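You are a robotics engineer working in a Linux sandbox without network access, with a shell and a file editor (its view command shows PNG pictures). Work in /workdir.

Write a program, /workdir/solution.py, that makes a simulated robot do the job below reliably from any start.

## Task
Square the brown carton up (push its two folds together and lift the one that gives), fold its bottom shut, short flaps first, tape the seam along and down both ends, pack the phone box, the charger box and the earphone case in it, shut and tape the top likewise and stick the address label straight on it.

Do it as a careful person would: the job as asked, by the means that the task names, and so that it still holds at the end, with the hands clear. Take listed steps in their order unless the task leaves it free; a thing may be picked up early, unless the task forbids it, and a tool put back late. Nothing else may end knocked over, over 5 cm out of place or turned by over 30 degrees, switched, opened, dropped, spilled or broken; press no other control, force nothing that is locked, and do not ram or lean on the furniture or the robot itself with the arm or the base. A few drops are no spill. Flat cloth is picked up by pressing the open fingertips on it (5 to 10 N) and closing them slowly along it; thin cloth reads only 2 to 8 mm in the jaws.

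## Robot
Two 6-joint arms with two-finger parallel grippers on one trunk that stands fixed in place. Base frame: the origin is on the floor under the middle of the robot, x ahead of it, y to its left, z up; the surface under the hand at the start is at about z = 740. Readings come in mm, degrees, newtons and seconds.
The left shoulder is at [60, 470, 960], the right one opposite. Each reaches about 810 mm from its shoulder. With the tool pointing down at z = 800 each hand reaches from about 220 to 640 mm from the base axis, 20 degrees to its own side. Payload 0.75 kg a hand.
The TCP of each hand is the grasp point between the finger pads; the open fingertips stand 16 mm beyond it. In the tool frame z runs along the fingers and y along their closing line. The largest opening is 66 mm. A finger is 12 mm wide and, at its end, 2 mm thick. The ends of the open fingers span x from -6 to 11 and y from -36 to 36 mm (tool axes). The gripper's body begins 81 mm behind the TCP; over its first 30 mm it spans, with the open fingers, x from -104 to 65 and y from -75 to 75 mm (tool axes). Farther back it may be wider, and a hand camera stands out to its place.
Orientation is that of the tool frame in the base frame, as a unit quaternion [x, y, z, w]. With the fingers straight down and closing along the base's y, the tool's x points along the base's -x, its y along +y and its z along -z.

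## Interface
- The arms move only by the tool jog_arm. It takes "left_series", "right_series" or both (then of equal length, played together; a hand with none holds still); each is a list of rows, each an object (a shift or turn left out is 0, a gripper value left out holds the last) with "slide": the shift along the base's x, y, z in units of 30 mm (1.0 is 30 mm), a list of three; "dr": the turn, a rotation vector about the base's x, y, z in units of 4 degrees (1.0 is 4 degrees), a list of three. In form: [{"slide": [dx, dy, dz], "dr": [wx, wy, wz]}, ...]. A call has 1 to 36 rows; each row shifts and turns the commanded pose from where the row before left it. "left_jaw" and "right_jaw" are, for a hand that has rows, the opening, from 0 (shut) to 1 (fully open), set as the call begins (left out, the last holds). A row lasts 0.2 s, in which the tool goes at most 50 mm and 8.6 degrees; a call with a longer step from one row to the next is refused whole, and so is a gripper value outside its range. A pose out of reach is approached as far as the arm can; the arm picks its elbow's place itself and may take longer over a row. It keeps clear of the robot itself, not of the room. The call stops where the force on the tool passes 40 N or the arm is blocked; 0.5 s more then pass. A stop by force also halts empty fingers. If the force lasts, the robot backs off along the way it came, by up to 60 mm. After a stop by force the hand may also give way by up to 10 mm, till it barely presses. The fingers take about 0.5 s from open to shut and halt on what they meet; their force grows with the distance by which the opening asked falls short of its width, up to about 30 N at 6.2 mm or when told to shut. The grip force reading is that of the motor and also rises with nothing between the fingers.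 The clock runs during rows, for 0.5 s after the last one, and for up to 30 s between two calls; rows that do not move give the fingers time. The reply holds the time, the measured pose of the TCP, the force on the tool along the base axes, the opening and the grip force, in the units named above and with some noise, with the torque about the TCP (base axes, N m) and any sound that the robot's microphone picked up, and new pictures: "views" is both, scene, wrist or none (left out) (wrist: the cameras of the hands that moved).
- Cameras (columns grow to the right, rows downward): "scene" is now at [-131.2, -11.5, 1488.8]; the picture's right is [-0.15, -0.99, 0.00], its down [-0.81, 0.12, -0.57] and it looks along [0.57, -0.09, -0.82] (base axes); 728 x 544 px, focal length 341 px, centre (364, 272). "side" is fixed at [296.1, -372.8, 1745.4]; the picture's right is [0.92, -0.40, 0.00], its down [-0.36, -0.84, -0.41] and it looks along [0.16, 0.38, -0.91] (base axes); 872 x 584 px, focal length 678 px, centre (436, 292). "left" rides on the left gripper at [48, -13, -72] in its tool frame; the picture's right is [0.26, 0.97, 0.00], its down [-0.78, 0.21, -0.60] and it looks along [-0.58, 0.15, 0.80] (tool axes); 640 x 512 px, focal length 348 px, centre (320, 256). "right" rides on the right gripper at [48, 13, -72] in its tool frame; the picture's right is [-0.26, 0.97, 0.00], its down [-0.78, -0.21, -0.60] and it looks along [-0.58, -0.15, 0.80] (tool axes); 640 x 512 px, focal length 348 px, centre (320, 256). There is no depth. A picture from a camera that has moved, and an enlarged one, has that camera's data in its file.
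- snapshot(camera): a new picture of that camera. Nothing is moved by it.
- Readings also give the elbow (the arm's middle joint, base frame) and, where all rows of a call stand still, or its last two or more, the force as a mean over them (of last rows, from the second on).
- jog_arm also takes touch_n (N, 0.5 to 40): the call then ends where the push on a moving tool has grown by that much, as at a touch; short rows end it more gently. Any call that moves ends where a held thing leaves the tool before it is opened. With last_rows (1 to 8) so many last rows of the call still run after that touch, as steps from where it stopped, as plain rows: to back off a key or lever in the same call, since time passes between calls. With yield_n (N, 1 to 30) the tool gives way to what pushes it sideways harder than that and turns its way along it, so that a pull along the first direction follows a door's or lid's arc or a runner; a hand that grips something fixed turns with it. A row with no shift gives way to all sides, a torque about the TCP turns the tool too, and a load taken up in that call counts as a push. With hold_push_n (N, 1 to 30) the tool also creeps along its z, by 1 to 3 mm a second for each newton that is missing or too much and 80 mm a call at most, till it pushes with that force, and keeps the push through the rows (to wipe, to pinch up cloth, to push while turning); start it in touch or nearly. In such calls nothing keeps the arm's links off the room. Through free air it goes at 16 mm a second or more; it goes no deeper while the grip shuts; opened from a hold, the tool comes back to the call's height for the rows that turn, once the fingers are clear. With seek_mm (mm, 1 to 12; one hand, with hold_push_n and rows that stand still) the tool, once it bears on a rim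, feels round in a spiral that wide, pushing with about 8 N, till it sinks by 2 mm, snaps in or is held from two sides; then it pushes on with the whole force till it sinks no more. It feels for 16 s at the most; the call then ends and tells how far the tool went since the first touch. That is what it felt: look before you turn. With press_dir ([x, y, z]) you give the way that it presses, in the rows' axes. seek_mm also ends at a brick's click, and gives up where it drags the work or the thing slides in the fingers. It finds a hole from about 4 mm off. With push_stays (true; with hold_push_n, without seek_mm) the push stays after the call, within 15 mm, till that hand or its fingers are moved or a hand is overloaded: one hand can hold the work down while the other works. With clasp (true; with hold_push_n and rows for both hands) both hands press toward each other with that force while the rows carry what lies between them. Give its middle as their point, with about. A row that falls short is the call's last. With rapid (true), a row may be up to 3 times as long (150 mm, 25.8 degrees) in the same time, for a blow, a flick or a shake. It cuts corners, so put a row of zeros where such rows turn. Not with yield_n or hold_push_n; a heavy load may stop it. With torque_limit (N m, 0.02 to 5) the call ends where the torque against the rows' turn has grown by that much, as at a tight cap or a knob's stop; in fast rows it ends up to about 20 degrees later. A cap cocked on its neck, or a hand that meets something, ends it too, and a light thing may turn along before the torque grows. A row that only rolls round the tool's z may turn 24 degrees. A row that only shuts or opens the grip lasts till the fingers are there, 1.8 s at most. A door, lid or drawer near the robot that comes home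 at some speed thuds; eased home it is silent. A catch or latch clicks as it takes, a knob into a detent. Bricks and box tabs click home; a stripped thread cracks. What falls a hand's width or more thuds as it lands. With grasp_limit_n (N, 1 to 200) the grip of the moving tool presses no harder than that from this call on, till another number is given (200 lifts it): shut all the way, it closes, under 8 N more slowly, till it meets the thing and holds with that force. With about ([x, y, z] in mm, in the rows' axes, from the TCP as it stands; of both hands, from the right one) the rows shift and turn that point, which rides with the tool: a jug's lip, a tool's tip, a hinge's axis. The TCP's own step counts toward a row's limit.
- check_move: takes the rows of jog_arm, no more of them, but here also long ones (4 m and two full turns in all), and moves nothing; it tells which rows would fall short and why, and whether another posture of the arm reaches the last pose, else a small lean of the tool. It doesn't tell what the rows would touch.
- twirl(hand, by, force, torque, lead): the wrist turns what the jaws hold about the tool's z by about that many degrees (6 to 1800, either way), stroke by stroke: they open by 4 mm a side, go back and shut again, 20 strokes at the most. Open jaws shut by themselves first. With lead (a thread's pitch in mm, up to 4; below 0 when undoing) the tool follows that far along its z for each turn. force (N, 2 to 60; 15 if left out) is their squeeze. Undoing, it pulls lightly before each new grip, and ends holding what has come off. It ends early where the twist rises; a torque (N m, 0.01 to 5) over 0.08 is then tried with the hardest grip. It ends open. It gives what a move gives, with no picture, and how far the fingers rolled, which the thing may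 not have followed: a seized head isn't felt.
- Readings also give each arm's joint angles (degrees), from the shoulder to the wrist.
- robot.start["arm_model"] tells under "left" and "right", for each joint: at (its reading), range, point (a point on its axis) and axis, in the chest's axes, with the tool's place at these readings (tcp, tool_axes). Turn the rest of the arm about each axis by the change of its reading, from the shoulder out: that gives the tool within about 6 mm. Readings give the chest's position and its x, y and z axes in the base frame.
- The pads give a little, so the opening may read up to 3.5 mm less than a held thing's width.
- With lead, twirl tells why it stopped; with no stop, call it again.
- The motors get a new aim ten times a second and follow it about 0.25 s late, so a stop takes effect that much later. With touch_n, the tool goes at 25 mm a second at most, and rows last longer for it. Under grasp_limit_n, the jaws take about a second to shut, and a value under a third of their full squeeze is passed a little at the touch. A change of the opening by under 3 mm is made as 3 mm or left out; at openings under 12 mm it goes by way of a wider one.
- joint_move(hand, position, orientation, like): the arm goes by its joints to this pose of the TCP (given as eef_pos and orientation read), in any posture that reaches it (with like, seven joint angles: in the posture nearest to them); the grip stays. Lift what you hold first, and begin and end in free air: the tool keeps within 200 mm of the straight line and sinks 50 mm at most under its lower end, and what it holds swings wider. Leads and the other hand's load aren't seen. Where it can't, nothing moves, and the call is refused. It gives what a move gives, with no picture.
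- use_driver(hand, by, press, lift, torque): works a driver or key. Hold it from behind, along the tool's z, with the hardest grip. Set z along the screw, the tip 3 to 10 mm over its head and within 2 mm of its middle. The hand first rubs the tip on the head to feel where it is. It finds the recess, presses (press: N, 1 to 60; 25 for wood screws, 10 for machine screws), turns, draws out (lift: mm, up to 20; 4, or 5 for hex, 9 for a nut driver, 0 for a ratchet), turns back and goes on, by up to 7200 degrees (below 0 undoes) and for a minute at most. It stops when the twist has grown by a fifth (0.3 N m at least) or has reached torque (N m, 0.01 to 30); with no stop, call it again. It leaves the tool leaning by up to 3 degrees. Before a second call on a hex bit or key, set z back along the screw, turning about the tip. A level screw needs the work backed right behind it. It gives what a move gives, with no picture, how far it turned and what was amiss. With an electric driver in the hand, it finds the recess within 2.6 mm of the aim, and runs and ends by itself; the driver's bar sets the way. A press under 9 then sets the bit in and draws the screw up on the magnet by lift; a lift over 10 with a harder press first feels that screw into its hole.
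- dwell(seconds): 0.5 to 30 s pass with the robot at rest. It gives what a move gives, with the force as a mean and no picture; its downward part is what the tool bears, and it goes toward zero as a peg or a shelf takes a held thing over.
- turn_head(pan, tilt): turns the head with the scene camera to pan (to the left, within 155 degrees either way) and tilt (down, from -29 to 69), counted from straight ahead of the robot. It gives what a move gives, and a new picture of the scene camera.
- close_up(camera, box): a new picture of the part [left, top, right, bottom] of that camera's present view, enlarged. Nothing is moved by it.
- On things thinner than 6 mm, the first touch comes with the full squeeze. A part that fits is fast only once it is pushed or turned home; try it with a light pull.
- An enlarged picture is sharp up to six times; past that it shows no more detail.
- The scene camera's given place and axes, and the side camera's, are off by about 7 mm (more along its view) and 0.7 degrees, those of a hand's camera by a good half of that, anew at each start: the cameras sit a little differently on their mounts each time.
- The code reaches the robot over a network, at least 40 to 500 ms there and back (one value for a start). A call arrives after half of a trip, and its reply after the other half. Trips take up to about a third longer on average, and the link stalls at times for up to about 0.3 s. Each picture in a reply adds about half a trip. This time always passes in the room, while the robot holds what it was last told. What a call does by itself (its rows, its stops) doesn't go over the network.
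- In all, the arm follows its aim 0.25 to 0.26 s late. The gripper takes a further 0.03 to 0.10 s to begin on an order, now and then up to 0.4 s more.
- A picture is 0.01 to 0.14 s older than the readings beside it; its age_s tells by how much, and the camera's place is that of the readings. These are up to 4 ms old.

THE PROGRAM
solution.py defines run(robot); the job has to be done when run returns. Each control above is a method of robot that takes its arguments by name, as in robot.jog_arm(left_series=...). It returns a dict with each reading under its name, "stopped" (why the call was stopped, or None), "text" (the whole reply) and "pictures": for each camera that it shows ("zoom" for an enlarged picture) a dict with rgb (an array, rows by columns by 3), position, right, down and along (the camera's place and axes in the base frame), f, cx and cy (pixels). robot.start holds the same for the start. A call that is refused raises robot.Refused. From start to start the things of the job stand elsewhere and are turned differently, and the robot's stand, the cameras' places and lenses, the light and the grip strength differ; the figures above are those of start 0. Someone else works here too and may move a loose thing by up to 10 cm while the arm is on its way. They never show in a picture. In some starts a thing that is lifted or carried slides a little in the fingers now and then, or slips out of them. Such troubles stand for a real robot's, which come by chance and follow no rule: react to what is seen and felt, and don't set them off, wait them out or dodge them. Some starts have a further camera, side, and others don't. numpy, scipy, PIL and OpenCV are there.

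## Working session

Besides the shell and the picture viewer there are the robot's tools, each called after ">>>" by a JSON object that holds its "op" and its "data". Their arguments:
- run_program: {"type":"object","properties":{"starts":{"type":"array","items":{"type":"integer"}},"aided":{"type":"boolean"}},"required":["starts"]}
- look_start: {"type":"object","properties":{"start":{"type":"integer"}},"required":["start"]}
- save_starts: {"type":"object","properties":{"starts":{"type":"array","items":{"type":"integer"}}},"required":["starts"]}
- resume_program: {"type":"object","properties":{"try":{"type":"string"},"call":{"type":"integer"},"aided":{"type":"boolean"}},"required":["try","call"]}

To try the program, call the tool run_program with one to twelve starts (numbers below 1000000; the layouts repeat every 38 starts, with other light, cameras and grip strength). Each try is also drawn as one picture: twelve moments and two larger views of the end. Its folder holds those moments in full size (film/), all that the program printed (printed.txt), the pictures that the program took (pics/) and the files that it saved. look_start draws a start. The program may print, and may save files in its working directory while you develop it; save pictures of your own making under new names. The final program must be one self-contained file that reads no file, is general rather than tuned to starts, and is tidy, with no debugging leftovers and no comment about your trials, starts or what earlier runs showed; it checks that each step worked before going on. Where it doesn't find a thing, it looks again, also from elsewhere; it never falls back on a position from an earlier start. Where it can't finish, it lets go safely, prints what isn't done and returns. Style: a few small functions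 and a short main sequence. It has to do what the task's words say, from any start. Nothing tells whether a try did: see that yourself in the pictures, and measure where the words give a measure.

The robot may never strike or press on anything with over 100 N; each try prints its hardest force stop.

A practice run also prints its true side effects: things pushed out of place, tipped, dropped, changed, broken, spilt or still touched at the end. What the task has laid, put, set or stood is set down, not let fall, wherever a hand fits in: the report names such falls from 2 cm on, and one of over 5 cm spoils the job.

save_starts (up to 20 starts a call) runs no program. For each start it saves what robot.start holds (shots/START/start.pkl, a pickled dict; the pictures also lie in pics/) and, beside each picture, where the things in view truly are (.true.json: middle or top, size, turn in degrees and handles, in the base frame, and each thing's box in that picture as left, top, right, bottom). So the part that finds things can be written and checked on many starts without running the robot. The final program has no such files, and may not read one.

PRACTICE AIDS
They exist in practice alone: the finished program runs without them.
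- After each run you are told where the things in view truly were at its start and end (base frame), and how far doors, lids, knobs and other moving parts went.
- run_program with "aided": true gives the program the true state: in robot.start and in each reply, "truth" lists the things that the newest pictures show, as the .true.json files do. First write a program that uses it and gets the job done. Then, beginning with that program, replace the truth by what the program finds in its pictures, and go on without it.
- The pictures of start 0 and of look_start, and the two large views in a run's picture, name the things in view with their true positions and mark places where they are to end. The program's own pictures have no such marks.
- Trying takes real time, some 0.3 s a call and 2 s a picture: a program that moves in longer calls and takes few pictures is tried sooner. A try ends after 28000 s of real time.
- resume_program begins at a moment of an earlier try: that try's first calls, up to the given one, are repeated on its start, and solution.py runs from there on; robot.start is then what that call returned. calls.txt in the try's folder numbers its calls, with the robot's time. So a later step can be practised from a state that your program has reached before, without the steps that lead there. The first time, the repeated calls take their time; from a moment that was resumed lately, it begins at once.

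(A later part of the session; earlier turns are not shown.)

```bash
cd /workdir; cat src/sight.py src/find.py
```

```text
# ---------------------------------------------------------------- cameras

# The right hand's camera in its tool frame, and a block round one finger.
HAND_CAMERA = Pose(vec(48, 13, -72), frame(vec(-0.58, -0.15, 0.8), x=vec(-0.26, 0.97, 0)))
FINGER = np.array([(x * way, y, z) for way in (1, -1) for x, y, z in
                   ((8, -2, 18), (8, 5, 18), (16, 14, -8), (26, 42, -45), (26, -2, -45), (26, -2, -75), (26, 42, -75))], float)
DIRECTIONS = np.arange(0, 180, 15)
# A picture with the camera that took it and, for a hand's camera, the arm's readings.
Shot = namedtuple('Shot', 'camera picture joints width')


class Camera:
    """The head's camera or a hand's, and by how much it is off from where it is said to be."""

    def __init__(self, name, arm=None):
        self.name, self.arm = name, arm
        self.spread = vec(4, 4, 4, 0.4, 0.4, 0.4, 1.5, 0.5, 0.5, 3, 3, 3) if arm else vec(10, 10, 10, 0.7, 0.7, 0.7)
        self.errors = 0 * self.spread       # shift and turn on the mount, then the offsets of the arm's joints
        self.whole = None

    def shot(self, picture):
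        return Shot(self, picture, *((self.arm.joints - self.arm.offsets, self.arm.width) if self.arm else (None, None)))

    def pose(self, shot, errors):
        """Where the camera truly was for a shot."""
        p, R = vec(*shot.picture['position']), frame(shot.picture['along'], x=shot.picture['right'])
        if not self.arm:
            return Pose(p + errors[:3], rotation(errors[3:]) @ R)
        read, true = self.arm.tcp(shot.joints), self.arm.tcp(shot.joints + errors[6:])
        return Pose(true.p + true.R @ (read.R.T @ (p - read.p) + errors[:3]), true.R @ rotation(errors[3:6]) @ read.R.T @ R)

    def aiming(self, place, point, roll=0.0):
        """The fingertips' pose that has this hand's camera at place, looking at point."""
        mirror = self.arm.mirror
        mount = mirror @ HAND_CAMERA.R @ np.diag([mirror[1, 1], 1, 1])
        R = frame(point - place, y=Z) @ turn(Z, roll) @ mount.T
        return Pose(place + R @ (FINGERTIPS.p - mirror @ HAND_CAMERA.p), R)


class View:
    """A picture, placed in the room."""

    def __init__(self, shot):
        self.shot, self.rgb, self.f = shot, shot.picture['rgb'], shot.picture['f']
        self.centre = vec(shot.picture['cx'], shot.picture['cy']) - 0.5
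        self.p, self.R, _ = shot.camera.pose(shot, shot.camera.errors)
        self.blurred = {}

    def pixels(self, points):
        local = (points - self.p) @ self.R
        return local[..., :2] / np.maximum(local[..., 2:], 1) * self.f + self.centre

    def rays(self, pixels):
        """Unit directions, in the camera's axes, through these pixels."""
        rays = np.c_[(pixels - self.centre) / self.f, np.ones(len(pixels))]
        return rays / np.linalg.norm(rays, axis=1, keepdims=True)

    @cached_property
    def free(self):
        """Where the hand's own fingers are not in the picture."""
        free, arm = np.ones(self.rgb.shape[:2], np.uint8), self.shot.camera.arm
        for side in (1, -1) if arm else ():
            p, R, _ = arm.tcp(self.shot.joints + arm.offsets)
            corners = p + ((FINGER + Y * self.shot.width / 2) * (1, side, 1)) @ R.T
            cv2.fillConvexPoly(free, cv2.convexHull(np.int32(np.clip(self.pixels(corners), -2e4, 2e4))), 0)
        return free

    @cached_property
    def features(self):
        """Rays through marked spots, and what these spots look like."""
        grey = np.log(cv2.cvtColor(self.rgb, cv2.COLOR_RGB2GRAY) + np.float32(12))
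        even = np.uint8(np.clip(128 + 110 * (grey - cv2.GaussianBlur(grey, (0, 0), 25)), 0, 255))
        spots, looks = cv2.SIFT_create(1200, contrastThreshold=0.02, enable_precise_upscale=True,
                                       ).detectAndCompute(even, cv2.erode(self.free, np.ones((9, 9))))
        if len(spots) < 10:
            return np.zeros((0, 3)), np.zeros((0, 128))
        return self.rays(np.array([spot.pt for spot in spots])), np.sqrt(looks / looks.sum(1, keepdims=True))

    @cached_property
    def ridges(self):
        """For each of the directions, how clearly an edge runs that way through each pixel: from 0 to 1."""
        image = cv2.GaussianBlur(np.float32(self.rgb), (0, 0), 0.9)
        dx, dy = cv2.Sobel(image, -1, 1, 0), cv2.Sobel(image, -1, 0, 1)
        slopes = (cv2.filter2D(dy * cos(angle) - dx * sin(angle), -1, streak(angle, 5)) for angle in DIRECTIONS)
        strengths = np.array([cv2.transform(slope * slope, np.ones((1, 3))) for slope in slopes])
        usual = np.exp(cv2.GaussianBlur(np.log(strengths.mean(0) + 4), (0, 0), 14))
        crests = [strength >= cv2.dilate(strength, np.uint8(streak(angle + 90, 1) > 0.1)) for strength, angle in zip(strengths, DIRECTIONS)]
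        return (crests & (strengths > 0.6 * strengths.max(0))) * self.free * strengths / (strengths + 7 * usual)

    def nearness(self, reach):
        """The ridges, spread over about this many pixels, less what is found by chance."""
        reach = max(1, round(reach))
        if reach not in self.blurred:
            disc = cv2.getStructuringElement(cv2.MORPH_ELLIPSE, (reach // 2 * 2 + 1,) * 2)
            maps = [cv2.GaussianBlur(cv2.dilate(cv2.blur(ridge, (3, 3)) * 3 if reach > 2 else ridge, disc), (0, 0), reach / 2.5) for ridge in self.ridges]
            self.blurred[reach] = np.pad([near - cv2.blur(near, (8 * reach + 1,) * 2) for near in maps], ((0, 0), (1, 1), (1, 1))).astype(np.float16)
        return self.blurred[reach]

    def trace(self, points, ways):
        """The pixels of points on edges, and the unit directions in which these edges run there."""
        pixels = self.pixels(points)
        ways = self.pixels(points + ways) - pixels
        return pixels, ways / (np.linalg.norm(ways, axis=-1, keepdims=True) + 1e-9)

    def sample(self, maps, pixels, ways):
        """The values of a padded stack of maps, one for each direction."""
        which = np.rint(np.arctan2(ways[..., 1], ways[..., 0]) / math.pi * len(DIRECTIONS)).astype(int) % len(DIRECTIONS)
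        column, row = (np.clip(pixels[..., i] + 1.5, 0, maps.shape[2 - i] - 1).astype(int) for i in (0, 1))
        return maps[which, row, column].astype(np.float32)

    def shows(self, points):
        column, row = np.rint(np.clip(self.pixels(points), -1, self.rgb.shape[1::-1])).astype(int).T
        return np.pad(self.free, 1)[row + 1, column + 1] > 0


def streak(angle, reach):
    """A kernel that averages along a line."""
    x, y = np.meshgrid(*[np.arange(-reach, reach + 1)] * 2)
    kernel = np.maximum(0, 1 - np.abs(y * cos(angle) - x * sin(angle))) * (np.hypot(x, y) < reach + 0.5)
    return np.float32(kernel / kernel.sum())


def look(rig, camera):
    """All that a camera sees."""
    camera.whole = camera.shot(rig.call('snapshot', camera=camera.name)['pictures'][camera.name])
    return View(camera.whole)


def look_at(rig, camera, point, radius):
    """What a camera sees within about this radius of a point, enlarged."""
    whole = View(camera.whole) if camera.whole and not camera.arm else look(rig, camera)
    size = vec(*whole.rgb.shape[1::-1])
    half = np.clip(radius * whole.f / norm(point - whole.p) / size[0], 1 / 12, 1 / 2) * size
    if half[0] > 0.4 * size[0] and camera.arm:
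        return whole
    middle = np.clip(whole.pixels(point), half, size - half)
    box = [int(round(value)) for value in (*(middle - half), *(middle + half))]
    return View(camera.shot(rig.call('close_up', camera=camera.name, box=box)['pictures']['zoom']))


# ---------------------------------------------------------------- calibration

def matches(a, b):
    """Pairs of rays with which two views see the same spots."""
    (rays_a, looks_a), (rays_b, looks_b) = a.features, b.features
    if not len(rays_a) or not len(rays_b) or norm(a.p - b.p) < 20:
        return np.zeros((0, 6))
    alike = looks_a @ looks_b.T
    partner, (second, best) = alike.argmax(1), np.partition(alike, -2, axis=1)[:, -2:].T
    sure = (alike.argmax(0)[partner] == np.arange(len(partner))) & (1 - best < 0.64 * (1 - second))
    pairs = np.c_[rays_a[sure], rays_b[partner[sure]]]
    pairs = pairs[np.abs(miss(b.p - a.p, pairs[:, :3] @ a.R.T, pairs[:, 3:] @ b.R.T)) < 12]
    if len(pairs) < 14:
        return pairs[:0]
    agree = cv2.findEssentialMat(pairs[:, :2] / pairs[:, 2:3], pairs[:, 3:5] / pairs[:, 5:], np.eye(3), cv2.RANSAC, 0.999, 0.003)[1]
    agree = np.zeros(len(pairs), bool) if agree is None else agree.ravel() > 0
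    return pairs[agree] if agree.sum() > max(12, 0.4 * len(pairs)) else pairs[:0]


def miss(baseline, rays_a, rays_b):
    """By how many degrees pairs of rays from two places fail to meet."""
    scale = np.sqrt((np.cross(baseline, rays_a) ** 2 + np.cross(baseline, rays_b) ** 2).sum(-1) + 1e-6)
    return np.degrees((baseline * np.cross(rays_a, rays_b)).sum(-1) / scale)


def fit(residuals, start, spread, scales):
    """Robust least squares, less tolerant with each scale, for values that lie within about spread of start.

    Gives the values, and how uncertain they still are.
    """
    values = start
    for scale in scales:
        now = residuals(values)
        slopes = np.array([residuals(values + step) - now for step in np.diag(spread * 1e-3)]) * 1e3
        weighted = slopes / (1 + (now / scale) ** 2) ** 2 / scale ** 2
        covariance = np.linalg.inv(weighted @ slopes.T + np.eye(len(start)))
        values = values - spread * (covariance @ (weighted @ now + (values - start) / spread))
    return values, spread * np.sqrt(np.diag(covariance))


def fit_cameras(cameras, views):
    """Finds the errors of cameras and joints that make the views agree; tells how uncertain the wrists still are, in degrees."""
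    found = [(i, j, matches(views[i], views[j])[:120]) for i, j in combinations(range(len(views)), 2)]
    first, second = np.repeat([(i, j) for i, j, _ in found], [len(pairs) for _, _, pairs in found], axis=0).T
    pairs = np.vstack([pairs for _, _, pairs in found])
    spread = np.concatenate([camera.spread for camera in cameras])

    def errors_in(values):
        return dict(zip(cameras, np.split(values, np.cumsum([len(camera.spread) for camera in cameras]))))

    def misses(values):
        errors = errors_in(values)
        poses = [view.shot.camera.pose(view.shot, errors[view.shot.camera]) for view in views]
        p, R = np.array([pose.p for pose in poses]), np.array([pose.R for pose in poses])
        return miss(p[second] - p[first], np.einsum('nij,nj->ni', R[first], pairs[:, :3]), np.einsum('nij,nj->ni', R[second], pairs[:, 3:]))

    values, doubt = fit(misses, 0 * spread, spread, (5, 4, 2, 1, 0.5, 0.3, 0.2, 0.15, 0.15))
    for camera, errors in errors_in(values).items():
        camera.errors = errors
        if camera.arm:
            camera.arm.set_offsets(errors[6:])
    fit_cameras.info=len(pairs),np.median(abs(misses(values))).round(3),(abs(misses(values))<.2).mean().round(2)
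    return max(doubts[9:11].max() for camera, doubts in errors_in(doubt).items() if camera.arm)


def calibration_poses(arm):
    """Varied poses, high over the table, from which a hand's camera sees the printed things at the back."""
    draw = np.random.default_rng(0).uniform
    while True:
        place = vec(draw(250, 520), 140 * arm.side - 110 + draw(-190, 190), draw(940, 1120))
        point = vec(draw(520, 700), 110 * arm.side - 70 + draw(-200, 200), 800)
        pose = arm.camera.aiming(place, point, draw(-150, 150))
        q = arm.posture(pose)
        if (q is not None and q[2] > 55 and q[4] > 22 and np.abs(q[[3, 5]]).max() < 135 and pose.p[0] < 520
                and arm.clearance(pose, [Thing(TABLE * Z, X, (2000, 2000, 100))], 66) > 45):
            yield pose


def calibrate(rig):
    """Learns from pictures how far the joints' readings and the cameras' places are off."""
    rig.retire()
    rig.head.whole = rig.head.shot(rig.call('turn_head', pan=-11, tilt=52)['pictures']['scene'])
    views = [look_at(rig, rig.head, point, 290) for point in (vec(680, -260, 830), vec(640, 200, 810), vec(420, 60, TABLE))]
    poses = {arm: calibration_poses(arm) for arm in rig.arms}
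    for count in (10, 8):
        for arm in rig.arms:
            for pose in sorted(islice(poses[arm], count), key=lambda pose: arm.solve(pose)[5]):
                rig.swing({arm: pose})
                views.append(look(rig, arm.camera))
            rig.retire(arm)
        doubt = fit_cameras([rig.head, rig.left.camera, rig.right.camera], views); print('cal',doubt.round(2),*fit_cameras.info)
        if doubt < 0.15:
            return views
    raise Trouble('the cameras show too little to calibrate the arms')


def stand_back(rig):
    """Takes the hands where they leave the head a clear view and their own cameras overlook the table."""
    rig.swing({rig.left: rig.left.camera.aiming(vec(390, 270, 1090), vec(430, 10, 770)),
               rig.right: rig.right.camera.aiming(vec(330, -520, 1090), vec(440, -270, 760))}, jaws={arm: 66 for arm in rig.arms})
# ---------------------------------------------------------------- finding things by their edges

# Points on the edges of something, the ways these edges run, and the blocks (middle, axes, half sizes) that can hide them.
Shape = namedtuple('Shape', 'points ways blocks')
# Values of a model (x, y, yaw and what else it has), and how well its edges then agree with the pictures.
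Match = namedtuple('Match', 'values score')


@cache
def block_edges(size, spacing):
    points, ways = [], []
    for axis, length in enumerate(size):
        count = round(length / spacing)
        for corner in {(a * size[axis - 2] / 2, b * size[axis - 1] / 2) for a in (-1, 1) for b in (-1, 1)}:
            points += [np.roll((length * ((i + 0.5) / count - 0.5), *corner), axis) for i in range(count)]
            ways += count * [np.eye(3)[axis]]
    return np.array(points), np.array(ways)


def block(middle, size, axes=np.eye(3), spacing=8):
    points, ways = block_edges(size, spacing)
    return Shape(middle + points @ axes.T, ways @ axes.T, [(middle, axes, np.divide(size, 2))])


def ring(middle, radius, count, sides=(0, 0)):
    """A level circle, or a rectangle with straight sides this long and corners of this radius."""
    outward = np.array([level(yaw) for yaw in (np.arange(count) + 0.5) * 360 / count])
    corners = Shape(middle + outward * radius + np.sign(outward) * (*sides, 0) / 2, np.cross(Z, outward), [])
    return joined(corners, *[Shape(middle + np.outer(np.linspace(-0.4, 0.4, 4) * sides[i], way) + np.cross(way, Z) * side * (radius + sides[1 - i] / 2),
                                   np.tile(way, (4, 1)), []) for i, way in enumerate((X, Y)) for side in (-1, 1) if sides[i]])


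def joined(*shapes):
    return Shape(np.vstack([shape.points for shape in shapes]), np.vstack([shape.ways for shape in shapes]),
                 [solid for shape in shapes for solid in shape.blocks])


def placed(shape, p, R):
    return Shape(p + shape.points @ R.T, shape.ways @ R.T, [(p + R @ middle, R @ axes, half) for middle, axes, half in shape.blocks])


def on_table(shape, values):
    return placed(shape, vec(*values[:2], TABLE), turn(Z, values[2]))


def in_sight(view, shape):
    """Which points of a shape none of its own blocks hides."""
    clear = np.ones(len(shape.points), bool)
    for middle, axes, half in shape.blocks:
        starts, ends = (shape.points - middle) @ axes, (view.p - middle) @ axes
        crossings = (np.multiply.outer((-1, 1), np.maximum(half - 0.3, 0))[:, None] - starts) / (ends - starts + 1e-9)
        enter, leave = crossings.min(0).max(1), crossings.max(0).min(1)
        clear &= (leave <= np.maximum(enter, 0)) | (enter > 1)
    return clear


def agreement(views, shape, tolerance, shifts=ZERO[None], most=1000):
    """How well the edges of a shape, moved by each of the shifts, lie on those in the views."""
    total, count = 0.0, 0
    for view in views:
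        chosen = np.flatnonzero(in_sight(view, shape))
        chosen = chosen[::1 + len(chosen) // most]
        near = view.nearness(tolerance * view.f / 100 / round(norm(shape.points.mean(0) - view.p) / 100 + 0.5))
        total += view.sample(near, *view.trace(shape.points[chosen] + shifts[:, None], shape.ways[chosen])).sum(1)
        count += len(chosen)
    return total / count


def scan(views, model, guess, reach, swing, step, keep=1):
    """The best few places, within reach in x and y and swing in yaw of a guess, on a grid with this step in mm."""
    shifts = np.array([(x, y, 0) for x in steps(reach[0], step) for y in steps(reach[1], step)])
    yaws = steps(swing, math.degrees(step / np.linalg.norm(model(guess).points[:, :2] - guess[:2], axis=1).max()) * 1.3)
    moves = [np.pad(vec(0, 0, yaw), (0, len(guess) - 3)) for yaw in yaws]
    scores = np.array([agreement(views, model(guess + move), step, shifts, 70 if len(shifts) > 200 else 250) for move in moves])
    best = []
    for _ in range(keep):
        i, j = np.unravel_index(scores.argmax(), scores.shape)
        best.append(guess + moves[i] + np.pad(shifts[j], (0, len(guess) - 3)))
        scores[max(0, i - 2):i + 3, np.linalg.norm(shifts - shifts[j], axis=1) < 2.5 * step] = -1
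    return best


def steps(reach, step):
    return np.linspace(-reach, reach, 2 * math.ceil(reach / step) + 1)


def refine(views, model, values, spread, reaches=(4, 2.5, 1.5)):
    """Draws the edges of a model onto the nearest clear ones, within these reaches in mm."""
    for reach in reaches:
        shape, pulls = model(values), []
        for view in views:
            chosen = np.flatnonzero(in_sight(view, shape) & view.shows(shape.points))
            scale = view.f / norm(shape.points.mean(0) - view.p)
            pixels, ways = view.trace(shape.points[chosen], shape.ways[chosen])
            normals, offsets = ways[:, ::-1] * (-1, 1), steps(max(2, 1.5 * reach * scale), 0.5)
            clarity = view.sample(view.nearness(1), pixels + normals * offsets[:, None, None], ways)
            nearest = (clarity * np.exp(-(offsets[:, None] / offsets[-1]) ** 2)).argmax(0)
            weights = np.maximum(clarity[nearest, np.arange(len(chosen))], 0) * min(1, 1 / scale)
            pulls.append((view, chosen, pixels + normals * offsets[nearest, None], normals * weights[:, None]))

        def residuals(values):
            points = model(values).points
            return np.concatenate([((view.pixels(points[chosen]) - goals) * normals).sum(1) for view, chosen, goals, normals in pulls])

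        values = fit(residuals, values, spread, (reach / 2, reach / 4))[0]
    return Match(values, agreement(views, model(values), 1.5)[0])


def locate(views, model, guess, reach, swing, step=7, keep=4, spread=vec(10, 10, 5)):
    """The best match of a model within reach and swing of a guess."""
    found = scan(views, model, guess, reach, swing, step, keep)
    found = [scan(views, model, values, (step, step), 5, 3)[0] for values in found]
    return max((refine(views, model, values, spread) for values in found), key=lambda match: match.score)


# ---------------------------------------------------------------- what the things look like

LONG, SHORT, WALL, FLAP, CARD = 220.0, 150.0, 96.0, 76.0, 3.3      # inner sizes of the carton, and its thickness
SIZES = {'phone box': (140, 58, 34), 'charger box': (75, 50, 34), 'earphone case': (58, 46, 24), 'label': (114, 76, 75)}
GUN_HANDLE, GUN_HEIGHT = vec(-235.3, 33.6, 0), 29.0       # in the gun's frame: from the roller, x ahead, y to the blade's side
SHAPES = {
    'phone box': block(17 * Z, SIZES['phone box'], spacing=6),
    'charger box': block(17 * Z, SIZES['charger box'], spacing=4),
    'earphone case': joined(ring(19 * Z, 14, 24, (28, 16)), ring(5 * Z, 14, 24, (28, 16)), Shape(np.zeros((0, 3)), np.zeros((0, 3)), [(12 * Z, np.eye(3), vec(26, 20, 7))])),
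    'label': block(75 * Z, (114, 76, 0), spacing=5),
}
```

```bash
cd /workdir; cat src/square.py src/goods.py src/flaps.py
```

```text
# ---------------------------------------------------------------- squaring up

SEAM = level(137)                                                  # how the seam runs while the carton is worked on


def work_spot(scene, span=655):
    """Where the carton stands, this far from the left shoulder, while its flaps are folded."""
    x = max(372, scene.edge + 85)
    return vec(x, -SHOULDER[1] - math.sqrt(span ** 2 - (x - SHOULDER[0]) ** 2), TABLE)


def packing_spot(scene):
    return work_spot(scene, 638)


def flat_goal(scene):
    """Where the flat carton is squared up: on the table, and with room for a hand between it and the tape gun."""
    return vec(max(375, scene.edge + 70), max(-190, (scene.gun.p + scene.gun.R @ GUN_HANDLE)[1] + 340), TABLE)


def ramp(x, *points):
    """Piecewise linear in x, through points given as x, y, x, y, ..."""
    return float(np.interp(x, points[::2], points[1::2]))


def in_step(moments):
    """A list of {arm: pose} as {arm: list of poses}."""
    return {arm: [moment[arm] for moment in moments] for arm in moments[0]}


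def drag_points(rig, stops):
    """For each hand, its poses on a point of the flat carton that it reaches at all stops; None if there is none."""
    options = {arm: [] for arm in rig.arms}
    for arm in rig.arms:
        for length in np.linspace(-160, 160, 9):
            for width in np.linspace(-100, 100, 5):
                points = [centre + along * length + np.cross(along, Z) * width + 12 * Z for centre, along in stops]
                home = arm.homeward(points[0])
                poses = [Pose(p, leaning(home, 35 if arm is rig.left else 22, x=home)) for p in points]
                if all(pose.p[0] > 290 and arm.reaches(pose) for pose in poses):
                    options[arm].append(poses)

    def merit(pair):
        left, right = (np.array([pose.p for pose in poses]) for poses in pair)
        off_middle = norm(at_height((left[0] + right[0]) / 2 - stops[0][0], 0))
        return min(norm(left[0] - right[0]), 300) - off_middle if np.all((left - right)[:, 1] > 170) else -math.inf

    best = max(((a, b) for a in options[rig.left] for b in options[rig.right]), key=merit, default=None)
    return dict(zip(rig.arms, best)) if best and merit(best) > 0 else None


def drag_flat(rig, centre, along, goal):
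    """Slides the flat carton, under both hands' fingertips, toward lying across the table at goal."""
    swing = wrap(90 - yaw_of(along))
    for part in (1, 0.7, 0.5, 0.3, 0.15):
        paths = drag_points(rig, [(centre + (goal - centre) * s, turn(Z, swing * s) @ along) for s in np.linspace(0, part, 6)])
        if paths:
            break
    else:
        raise Trouble('the flat carton is out of reach')
    rig.swing({arm: shifted(path[0], 110 * Z) for arm, path in paths.items()}, jaws={rig.left: 0, rig.right: 0})
    rig.move({arm: shifted(path[0], 12 * Z) for arm, path in paths.items()})
    rig.move({arm: shifted(path[0], ZERO, -5 * Z) for arm, path in paths.items()}, speed=8)
    rig.move({arm: [shifted(b, ZERO, 1.6 * (b.p - a.p) / max(norm(b.p - a.p), 4) - 5 * Z) for a, b in zip(path, path[1:])]
              for arm, path in paths.items()}, speed=12)
    rig.move({arm: [path[-1], shifted(path[-1], 110 * Z)] for arm, path in paths.items()})


def at_folds(rig, corner, along, angle=0.0, tilt=0.0, force=0.0, out=0.0, up=0.0):
    """Both hands at the folds of the tube that is open by angle and stands on its lower corner, tilted."""
    left = corner + LONG * (along * cos(tilt) + Z * sin(tilt))
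    right = corner + SHORT * (Z * sin(angle - tilt) - along * cos(angle - tilt))
    push = force * unit(left - right)
    lean_left, lean_right = ramp(left[2] - TABLE, 5, 29, 45, 48), ramp(angle, 7, 28, 40, 40)
    return {rig.left: Pose(left + along * out + Z * up, leaning(along, lean_left, x=np.cross(Z, along)), -push * min(1, tilt / 4)),
            rig.right: Pose(right - along * (out + 5) + Z * (up + 3), leaning(-along, lean_right, x=-along), push)}


def squeeze_open(rig, centre, along, hover=0.5):
    """Pushes the folds together, lifting the right one, until the tube is bent well past square."""
    left, right = rig.arms
    corner = centre - along * (LONG - SHORT) / 2
    rig.move(at_folds(rig, corner, along, out=13, up=75), jaws={left: 0, right: 30})
    rig.reach(at_folds(rig, corner, along, out=13, up=40))
    rig.move(at_folds(rig, corner, along, out=13, up=9), speed=15)
    rig.feel({left: -Z, right: -Z})
    start = Pose(right.pose.p + hover * Z, right.target.R)
    rig.move({right: [start, shifted(start, along * ((left.pose.p - start.p) @ along - LONG - SHORT + 8))]}, speed=6)
    rig.move({right: Pose(right.pose.p, start.R, 10 * along)}, speed=4)
    errors = {arm: arm.pose.p - pose.p for arm, pose in at_folds(rig, corner, along).items()}
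    closed = norm(left.pose.p - right.pose.p)

    def hands(*state, **offsets):
        return {arm: shifted(pose, errors[arm], pose.force) for arm, pose in at_folds(rig, corner, along, *state, **offsets).items()}

    for angle, force in ((3, 13), (7, 14), (7, 26), (15, 15)):
        rig.move({right: hands(angle, 0, force)[right]}, speed=5)
    rig.move(in_step([hands(a, ramp(a, 15, 0, 125, 35), ramp(a, 30, 11, 60, 5)) for a in (22, 30, 50, 70, 90, 110, 128)]), speed=8)
    rig.wait(30)
    rig.move(in_step([hands(120, 22, 2), hands(108, 11), hands(92, 4), hands(85, 2, out=5)]), speed=8)
    rig.move(hands(90, out=40, up=40), speed=12)


def stand_on_top_flaps(rig, base, along, spot):
    """Takes the lying tube, whose lower wall has its middle at base, by its upper bottom flap and stands it bottom up."""
    hand, away = rig.right, np.cross(along, Z)
    pinch = base - away * (WALL / 2 + FLAP - 34) + Z * (SHORT + 1.5 * CARD)
    height = WALL + 2 * FLAP - 34

    def pitched(degrees):
        return frame(away * cos(degrees) - Z * sin(degrees), x=-along)

    R = pitched(28)
    before = Pose(pinch - 75 * R[:, 2], R)
    rig.move({rig.left: shifted(rig.left.target, vec(0, 60, 150)), hand: shifted(hand.target, vec(0, -20, 170))})
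    rig.swing({hand: shifted(before, 60 * Z)}, jaws={hand: 66})
    rig.reach({hand: before})
    rig.move({hand: Pose(pinch - 8 * Z, R)}, speed=15)
    rig.move({hand: Pose(pinch + 8 * Z, R)}, jaws={hand: 0}, speed=4, rest=2)
    hanging = at_height(spot + 20 * X, TABLE + height + 30)
    rig.move({hand: [Pose(pinch + (hanging - pinch) * s + Z * 50 * sin(180 * s), pitched(28 + 62 * s))
                     for s in np.linspace(0.1, 1, 10)]}, speed=15)
    start, swing = hanging - away * SHORT / 2, wrap(yaw_of(-SEAM) - yaw_of(along))
    path = [Pose(start + (at_height(spot, start[2]) - start) * s + turn(Z, swing * s) @ away * (SHORT + CARD) / 2,
                 turn(Z, swing * s) @ pitched(90)) for s in np.linspace(0.1, 1, 10)]
    rig.reach({hand: path})
    rig.move({hand: shifted(path[-1], -32 * Z, -Z)}, speed=6)
    rig.grip(hand, 40)
    rig.move({hand: shifted(path[-1], 60 * Z)}, speed=15)

# ---------------------------------------------------------------- goods

FLOOR, OVER_FLAPS = TABLE + 7, TABLE + 220
# Where each good goes in the carton: how far along the seam, how far beyond it, and at what height it comes to rest.
STOWAGE = {'phone box': (-26, 34, FLOOR), 'charger box': (-18, -37, FLOOR), 'earphone case': (-5, 30, FLOOR + 34)}
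# A hand with its fingers either side of a good, tipped by lean toward the good's length.
Grip = namedtuple('Grip', 'arm good lean')


def outline(thing, margin=0.0):
    (x, y), (c, s) = thing.centre[:2], thing.along[:2]
    length, width = thing.size[0] / 2 + margin, thing.size[1] / 2 + margin
    return np.float32([(x + c * length * i - s * width * j, y + s * length * i + c * width * j)
                       for i, j in ((1, 1), (-1, 1), (-1, -1), (1, -1))])


def overlap(thing, others, margin=0.0):
    """The area that a thing, grown by margin, shares with others."""
    own = outline(thing, margin)
    return sum(cv2.intersectConvexConvex(own, outline(other))[0] for other in others)


def aspects(good):
    """A good as it lies for a hand that comes from either end, or from either side if the jaws span its length."""
    length, width, height = good.size
    views = [good, Thing(good.centre, np.cross(Z, good.along), (width, length, height))][:1 + (length < 60)]
    return [view._replace(along=view.along * way) for view in views for way in (1, -1)]


def pose_for(grip):
    good, lean = grip.good, grip.lean
    return Pose(at_height(good.centre, TABLE + max(6 + lean / 8, good.size[2] - 18)), leaning(good.along, lean, x=good.along))


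def usable(grip, others):
    poses = [shifted(pose_for(grip), Z * up) for up in (0, 50)]
    return all(grip.arm.reaches(pose) and grip.arm.clearance(pose, others, min(66, grip.good.size[1] + 16)) > 3 for pose in poses)


def grips_on(rig, good, others, leans=(20, 28, 10, 38, 45)):
    """The ways to grip a good where it lies, the handiest first."""
    options = [Grip(arm, view, lean) for lean in leans for view in aspects(good) for arm in rig.arms
               if view.along @ arm.homeward(view.centre) > -0.4]
    return (grip for grip in options if usable(grip, others))


def packing_grip(rig, good, others, leans=(28, 20, 38)):
    return next(grips_on(rig, good, others, leans), None)


def take(rig, grip):
    """Picks a good up; tells whether it is in the hand."""
    arm, pose, width = grip.arm, pose_for(grip), grip.good.size[1]
    rig.swing({arm: arm.raised(pose, 130)}, jaws={arm: width + 16})
    rig.reach({arm: shifted(pose, Z * 70)}); rig.call('snapshot',camera=arm.name)
    rig.reach({arm: shifted(pose, Z * 30)}); rig.call('snapshot',camera=arm.name)
    rig.move({arm: pose}, speed=10); rig.show('at good', arm)
    rig.grip(arm, 0, grasp_limit_n=18)
    rig.move({arm: shifted(pose, 50 * Z)}, speed=15); rig.show('lifted', arm)
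    return abs(arm.width - width) < 7


def put_down(rig, grip):
    arm, pose = grip.arm, pose_for(grip)
    rig.move({arm: arm.raised(arm.target, 60)})
    rig.swing({arm: arm.raised(pose, 110)})
    rig.reach({arm: shifted(pose, 30 * Z)})
    rig.move({arm: shifted(pose, -2 * Z)}, speed=8); rig.show('put', arm)
    rig.grip(arm, grip.good.size[1] + 14, grasp_limit_n=200)
    rig.move({arm: [shifted(pose, 50 * Z), arm.raised(pose, 120)]})


def stow(rig, grip, box, name):
    """Lowers the held good into the carton, with the hand slanted so that it fits between the flaps."""
    arm, source, width = grip.arm, pose_for(grip), grip.good.size[1]
    t, (along, aside, floor) = box.along, STOWAGE[name]

    def pose(part, height):
        slant = -0.43 * aside * part
        p = at_height(box.top, height + source.p[2] - TABLE + width / 2 * abs(sin(slant)))
        return Pose(p + t * ramp(part, 0.3, -15, 1, along) + np.cross(t, Z) * aside * part, turn(t, slant) @ leaning(t, 28, x=t))

    inside = [pose(0.3, box.top[2] + 20), pose(0.5, box.top[2] - 16), pose(1, max(floor + 10, FLOOR + 46)), pose(1, floor - 2)]
    above = arm.raised(inside[0], OVER_FLAPS - inside[0].p[2])
    rig.move({arm: arm.raised(source, OVER_FLAPS - source.p[2])})
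    rig.swing({arm: above})
    rig.reach({arm: inside[0]}, speed=15); psee(rig,'0',name,box,arm)
    rig.move({arm: inside[1:]}, speed=8); psee(rig,'in',name,box,arm)
    rig.grip(arm, width + 8, grasp_limit_n=200)
    rig.move({arm: inside[-2::-1] + [above]}, speed=12); psee(rig,'out',name,box,arm)


def around(scene, name):
    """What lies about on the table besides this good and the carton."""
    return [good for other, good in scene.goods.items() if other != name] + scene.feeder


def free_places(scene, name, in_use):
    """Where on the table a good could lie, the nearest places first."""
    good, others = scene.goods[name], around(scene, name)
    spots = [vec(x, y, TABLE) for x in np.arange(scene.edge + 35, 585, 10) for y in np.arange(-260, scene.mat, 10)]
    for spot in sorted(spots, key=lambda spot: norm(spot - good.centre)):
        for along in (good.along, X, Y, level(45), level(135)):
            place = Thing(spot, along, good.size)
            corners = outline(place)
            if (corners[:, 0].min() > scene.edge + 8 and corners[:, 1].max() < scene.mat + 12
                    and not overlap(place, in_use, 8) and not overlap(place, others, 16)):
                yield place


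def plan_shift(rig, scene, name, in_use, box):
    """Grips for moving a good to a free place from which it can be packed into box; None if there is no way."""
    others = around(scene, name)
    sources = list(grips_on(rig, scene.goods[name], others + [scene.carton]))
    for place in free_places(scene, name, in_use + [scene.carton]) if sources else ():
        if packing_grip(rig, place, others + [box], leans=(28, 20)):
            for source in sources:
                for view in aspects(place):
                    if view.size == source.good.size and usable(source._replace(good=view), others + [scene.carton]):
                        return source, source._replace(good=view)
    return None


def with_spread_flaps(centre, along):
    return Thing(at_height(centre, TABLE), along, (LONG + 10, SHORT + 80, WALL + FLAP + 4))


def zones_in_use(scene):
    """Where the carton and the hands will be before the goods are packed."""
    flat, goal = scene.carton, flat_goal(scene)
    sweep = [Thing(flat.centre + (goal - flat.centre) * s, turn(Z, wrap(90 - yaw_of(flat.along)) * s) @ flat.along, flat.size)
             for s in np.linspace(0.2, 1, 5)]
    return sweep + [Thing(goal, Y, (400, 260)), Thing(goal + 215 * Y, Y, (90, 50)),
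                    Thing(work_spot(scene) + 15 * SEAM, SEAM, (290, 190))]


def plan_clearing(rig, scene):
    """The next shift of a good that is in the carton's way or couldn't be packed from where it lies; None if none is."""
    in_use, box = zones_in_use(scene), with_spread_flaps(packing_spot(scene), SEAM)
    for name, good in scene.goods.items():
        if overlap(good, in_use) > 20 or not packing_grip(rig, good, around(scene, name) + [box]):
            plan = plan_shift(rig, scene, name, in_use, box)
            if plan:
                return name, *plan
    return None
# ---------------------------------------------------------------- flaps

# A standing carton: the middle of its upper rim, at the height of the long flaps' hinges, and the way of its seam.
Box = namedtuple('Box', 'top along')
SPREAD = -30    # how the long flaps stand while the carton is packed


def hinge_of(box, outward):
    """The middle of the hinge of the flap on this side."""
    if abs(outward @ box.along) > 0.7:
        return box.top + outward * (LONG + CARD) / 2 - 4 * Z
    return box.top + outward * (SHORT + CARD) / 2


def pinching(box, outward, angle, radius, shift, R):
    """A hand round a flap that is folded in by angle; it is shifted along the hinge, and lies as R at the upright flap."""
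    tilt = turn(np.cross(outward, Z), angle)
    return Pose(hinge_of(box, outward) + shift + tilt @ Z * radius, tilt @ R)


def on_flap(box, outward, angle, radius, R, gap=0.0, moment=0.0):
    """Fingertips on the outside of a flap that is folded in by angle, bearing on it with this moment."""
    normal = Z * sin(angle) + outward * cos(angle)
    clear = CARD / 2 + 6 * abs(R[:, 0] @ normal) + gap
    return Pose(hinge_of(box, outward) + (Z * cos(angle) - outward * sin(angle)) * radius + normal * clear, R, -normal * moment / radius)


def flap_grip(rig, box, side, angle, radius=44):
    """A hand round the flap on one side (degrees from the seam), as {arm: pose}."""
    arm, way, shift, lean = (rig.left, 0, 72, 38) if side % 180 else (rig.right, 90, -33, 25)
    toward = turn(Z, way) @ box.along
    return {arm: pinching(box, turn(Z, side) @ box.along, angle, radius, toward * shift, leaning(toward, lean, x=toward))}


def bend_flap(rig, box, goal, side, start, end):
    """Pinches a flap, draws the carton to its goal and bends the flap in.

    A fresh crease is so stiff that a push would only skew or shift the carton.
    """
    (arm, above), = flap_grip(rig, box, side, start, 115).items()
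    rig.swing({arm: above}, jaws={arm: 60})
    rig.reach(flap_grip(rig, box, side, start), speed=15)
    rig.grip(arm, 0)
    rig.move(in_step([flap_grip(rig, goal, side, angle) for angle in np.linspace(start, end, 5)]), speed=12, rest=3); flaps(rig,'bent',END)


def release_flap(rig, box, side, angle):
    (arm, sprung), = flap_grip(rig, box, side, angle).items()
    rig.move({arm: sprung}, speed=15)
    rig.grip(arm, 30)
    rig.move(in_step([flap_grip(rig, box, side, angle, 100), flap_grip(rig, box, side, 15, 125)])); flaps(rig,'free',END)


def break_crease(rig, box, goal, side):
    bend = 50 if side % 180 else 58
    bend_flap(rig, box, goal, side, 0, bend)
    release_flap(rig, goal, side, bend / 2)


def on_short_flap(box, arm, angle, radius, **bearing):
    outward = box.along * arm.side
    return on_flap(box, outward, angle, radius, leaning(outward, ramp(angle, 60, 19 + 5 * arm.side, 135, 14), x=box.along), **bearing)


def fold_short_flaps(rig, box, depths):
    """Folds both short flaps in at once, and creases them past level, to these angles, so that they stay down."""
    def hands(angle, radius, **bearing):
        return {arm: on_short_flap(box, arm, min(angle, depth), radius, **bearing) for arm, depth in zip(rig.arms, depths)}

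    rig.swing({arm: arm.raised(pose, 45) for arm, pose in hands(0, 55, gap=15).items()}, jaws={rig.left: 66, rig.right: 66})
    rig.reach(hands(0, 55, gap=15))
    rig.move(in_step([hands(angle, 55, moment=3.2 * (angle - 15)) for angle in (15, 40, 65, 90)]), speed=12, rest=2)
    rig.move(in_step([hands(65, 55), hands(40, 55, gap=6)]), speed=15)
    rig.reach(hands(40, 32, gap=6), jaws={rig.left: 0, rig.right: 0}, rest=2)
    rig.move(in_step([hands(angle, 32, moment=3.2 * (angle - 40)) for angle in (65, 90, 115, max(depths))]), speed=12); flaps(rig,'deep',END)
    rig.wait(25)
    rig.move(in_step([hands(110, 32), hands(70, 32), hands(45, 32, gap=30)]), speed=15); flaps(rig,'free',END)


def on_long_flap(box, arm, angle, rest=None, gap=0.0):
    """Shut fingers on the long flap of this hand, pushing against the spring of a crease that rests at rest."""
    outward = np.cross(box.along, Z) * arm.side
    toward = unit(outward + box.along * arm.side)
    moment = 0.0 if rest is None else min(5 * (angle - rest + 5), 350)
    return on_flap(box, outward, angle, 52, leaning(toward, 55, x=toward), gap, moment)


def fold_long_flaps(rig, box, arms, rest):
    """Folds in the long flaps of these hands, and leaves the hands pressing on them."""
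    def hands(angle, **bearing):
        return {arm: on_long_flap(box, arm, angle, **bearing) for arm in arms}

    rig.swing(hands(rest - 25, gap=35), jaws={arm: 0 for arm in arms})
    rig.reach(hands(rest - 15, gap=10)); flaps(rig,'ready',END)
    for a in np.arange(90,rest+5,-25)[::-1]:
        rig.move(in_step([hands(x,rest=rest) for x in (a-12,a)]), speed=12); flaps(rig,a,END)


def shut_packed(rig, box):
    """Folds the long flaps one by one: the goods leave the right short flap too high for them unless it is held down."""
    left, right = rig.arms

    def holding(angle, gap=0.0):
        return {right: shifted(on_short_flap(box, right, angle, 45, gap=gap), np.cross(Z, box.along) * 30)}

    rig.reach(holding(70, gap=15))
    rig.move(holding(100), speed=10); flaps(rig,'held',END)
    bend_flap(rig, box, box, 270, SPREAD, 55)
    release_flap(rig, box, 270, 25)
    fold_long_flaps(rig, box, [left], 25)
    rig.move({left: left.target._replace(force=-11 * Z)})
    rig.move(holding(70, gap=90)); flaps(rig,'let go',END)
    fold_long_flaps(rig, box, [right], SPREAD)


def across_seam(box, height=0.0, force=0.0):
    """The left hand's open fingers on both long flaps."""
    return Pose(box.top + box.along * 75 + Z * (height + 6), leaning(box.along, 45, x=box.along), -force * Z)


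def hold_shut(rig, box):
    """Lets the left hand take both long flaps over, which frees the right one."""
    left, right = rig.arms
    rig.wait(20)
    rig.move({left: [on_long_flap(box, left, angle, gap=gap) for angle, gap in ((70, 0), (50, 5), (60, 50))]}, speed=15); flaps(rig,'left off',END)
    rig.swing({left: across_seam(box, 80)}, jaws={left: 66})
    rig.reach({left: across_seam(box, 60)})
    rig.move({left: [across_seam(box, 0, 4), across_seam(box, 0, 15)]}, speed=10); flaps(rig,'across',END)
    rig.move({right: [on_long_flap(box, right, 90), on_long_flap(box, right, 70, gap=70)]}); flaps(rig,'right off',END)


def between(box, goal, part):
    return Box(box.top + (goal.top - box.top) * part, turn(Z, wrap(yaw_of(goal.along) - yaw_of(box.along)) * part) @ box.along)


def spread_long_flaps(rig, box, goal):
    """Draws the open carton to its goal and bends both long flaps out, to make room for a hand."""
    left, right = rig.arms

    def pose(arm, where, angle=0, radius=44):
        toward = where.along * arm.side
        return pinching(where, np.cross(toward, Z), angle, radius, toward * 25, leaning(toward, 25, x=where.along))

    rig.swing({right: pose(right, box, 0, 115)}, jaws={right: 60})
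    rig.reach({right: pose(right, box)}, speed=15)
    rig.grip(right, 0)
    rig.reach({right: [pose(right, between(box, goal, part)) for part in np.linspace(0.1, 1, 10)]}, speed=12); flaps(rig,'drawn',END)
    rig.swing({left: pose(left, goal, 0, 115)}, jaws={left: 60})
    rig.reach({left: pose(left, goal)}, speed=15)
    rig.grip(left, 0); flaps(rig,'both',END)
    rig.move({arm: [pose(arm, goal, angle) for angle in np.linspace(-10, -62, 5)] for arm in rig.arms}, speed=12, rest=10); flaps(rig,'bent',END)
    rig.move({arm: pose(arm, goal, -30) for arm in rig.arms}, speed=15)
    rig.move({arm: pose(arm, goal, -30) for arm in rig.arms}, jaws={left: 30, right: 30}, rest=3)
    rig.move({arm: [pose(arm, goal, -30, 100), pose(arm, goal, -15, 135)] for arm in rig.arms}); flaps(rig,'free',END)
```

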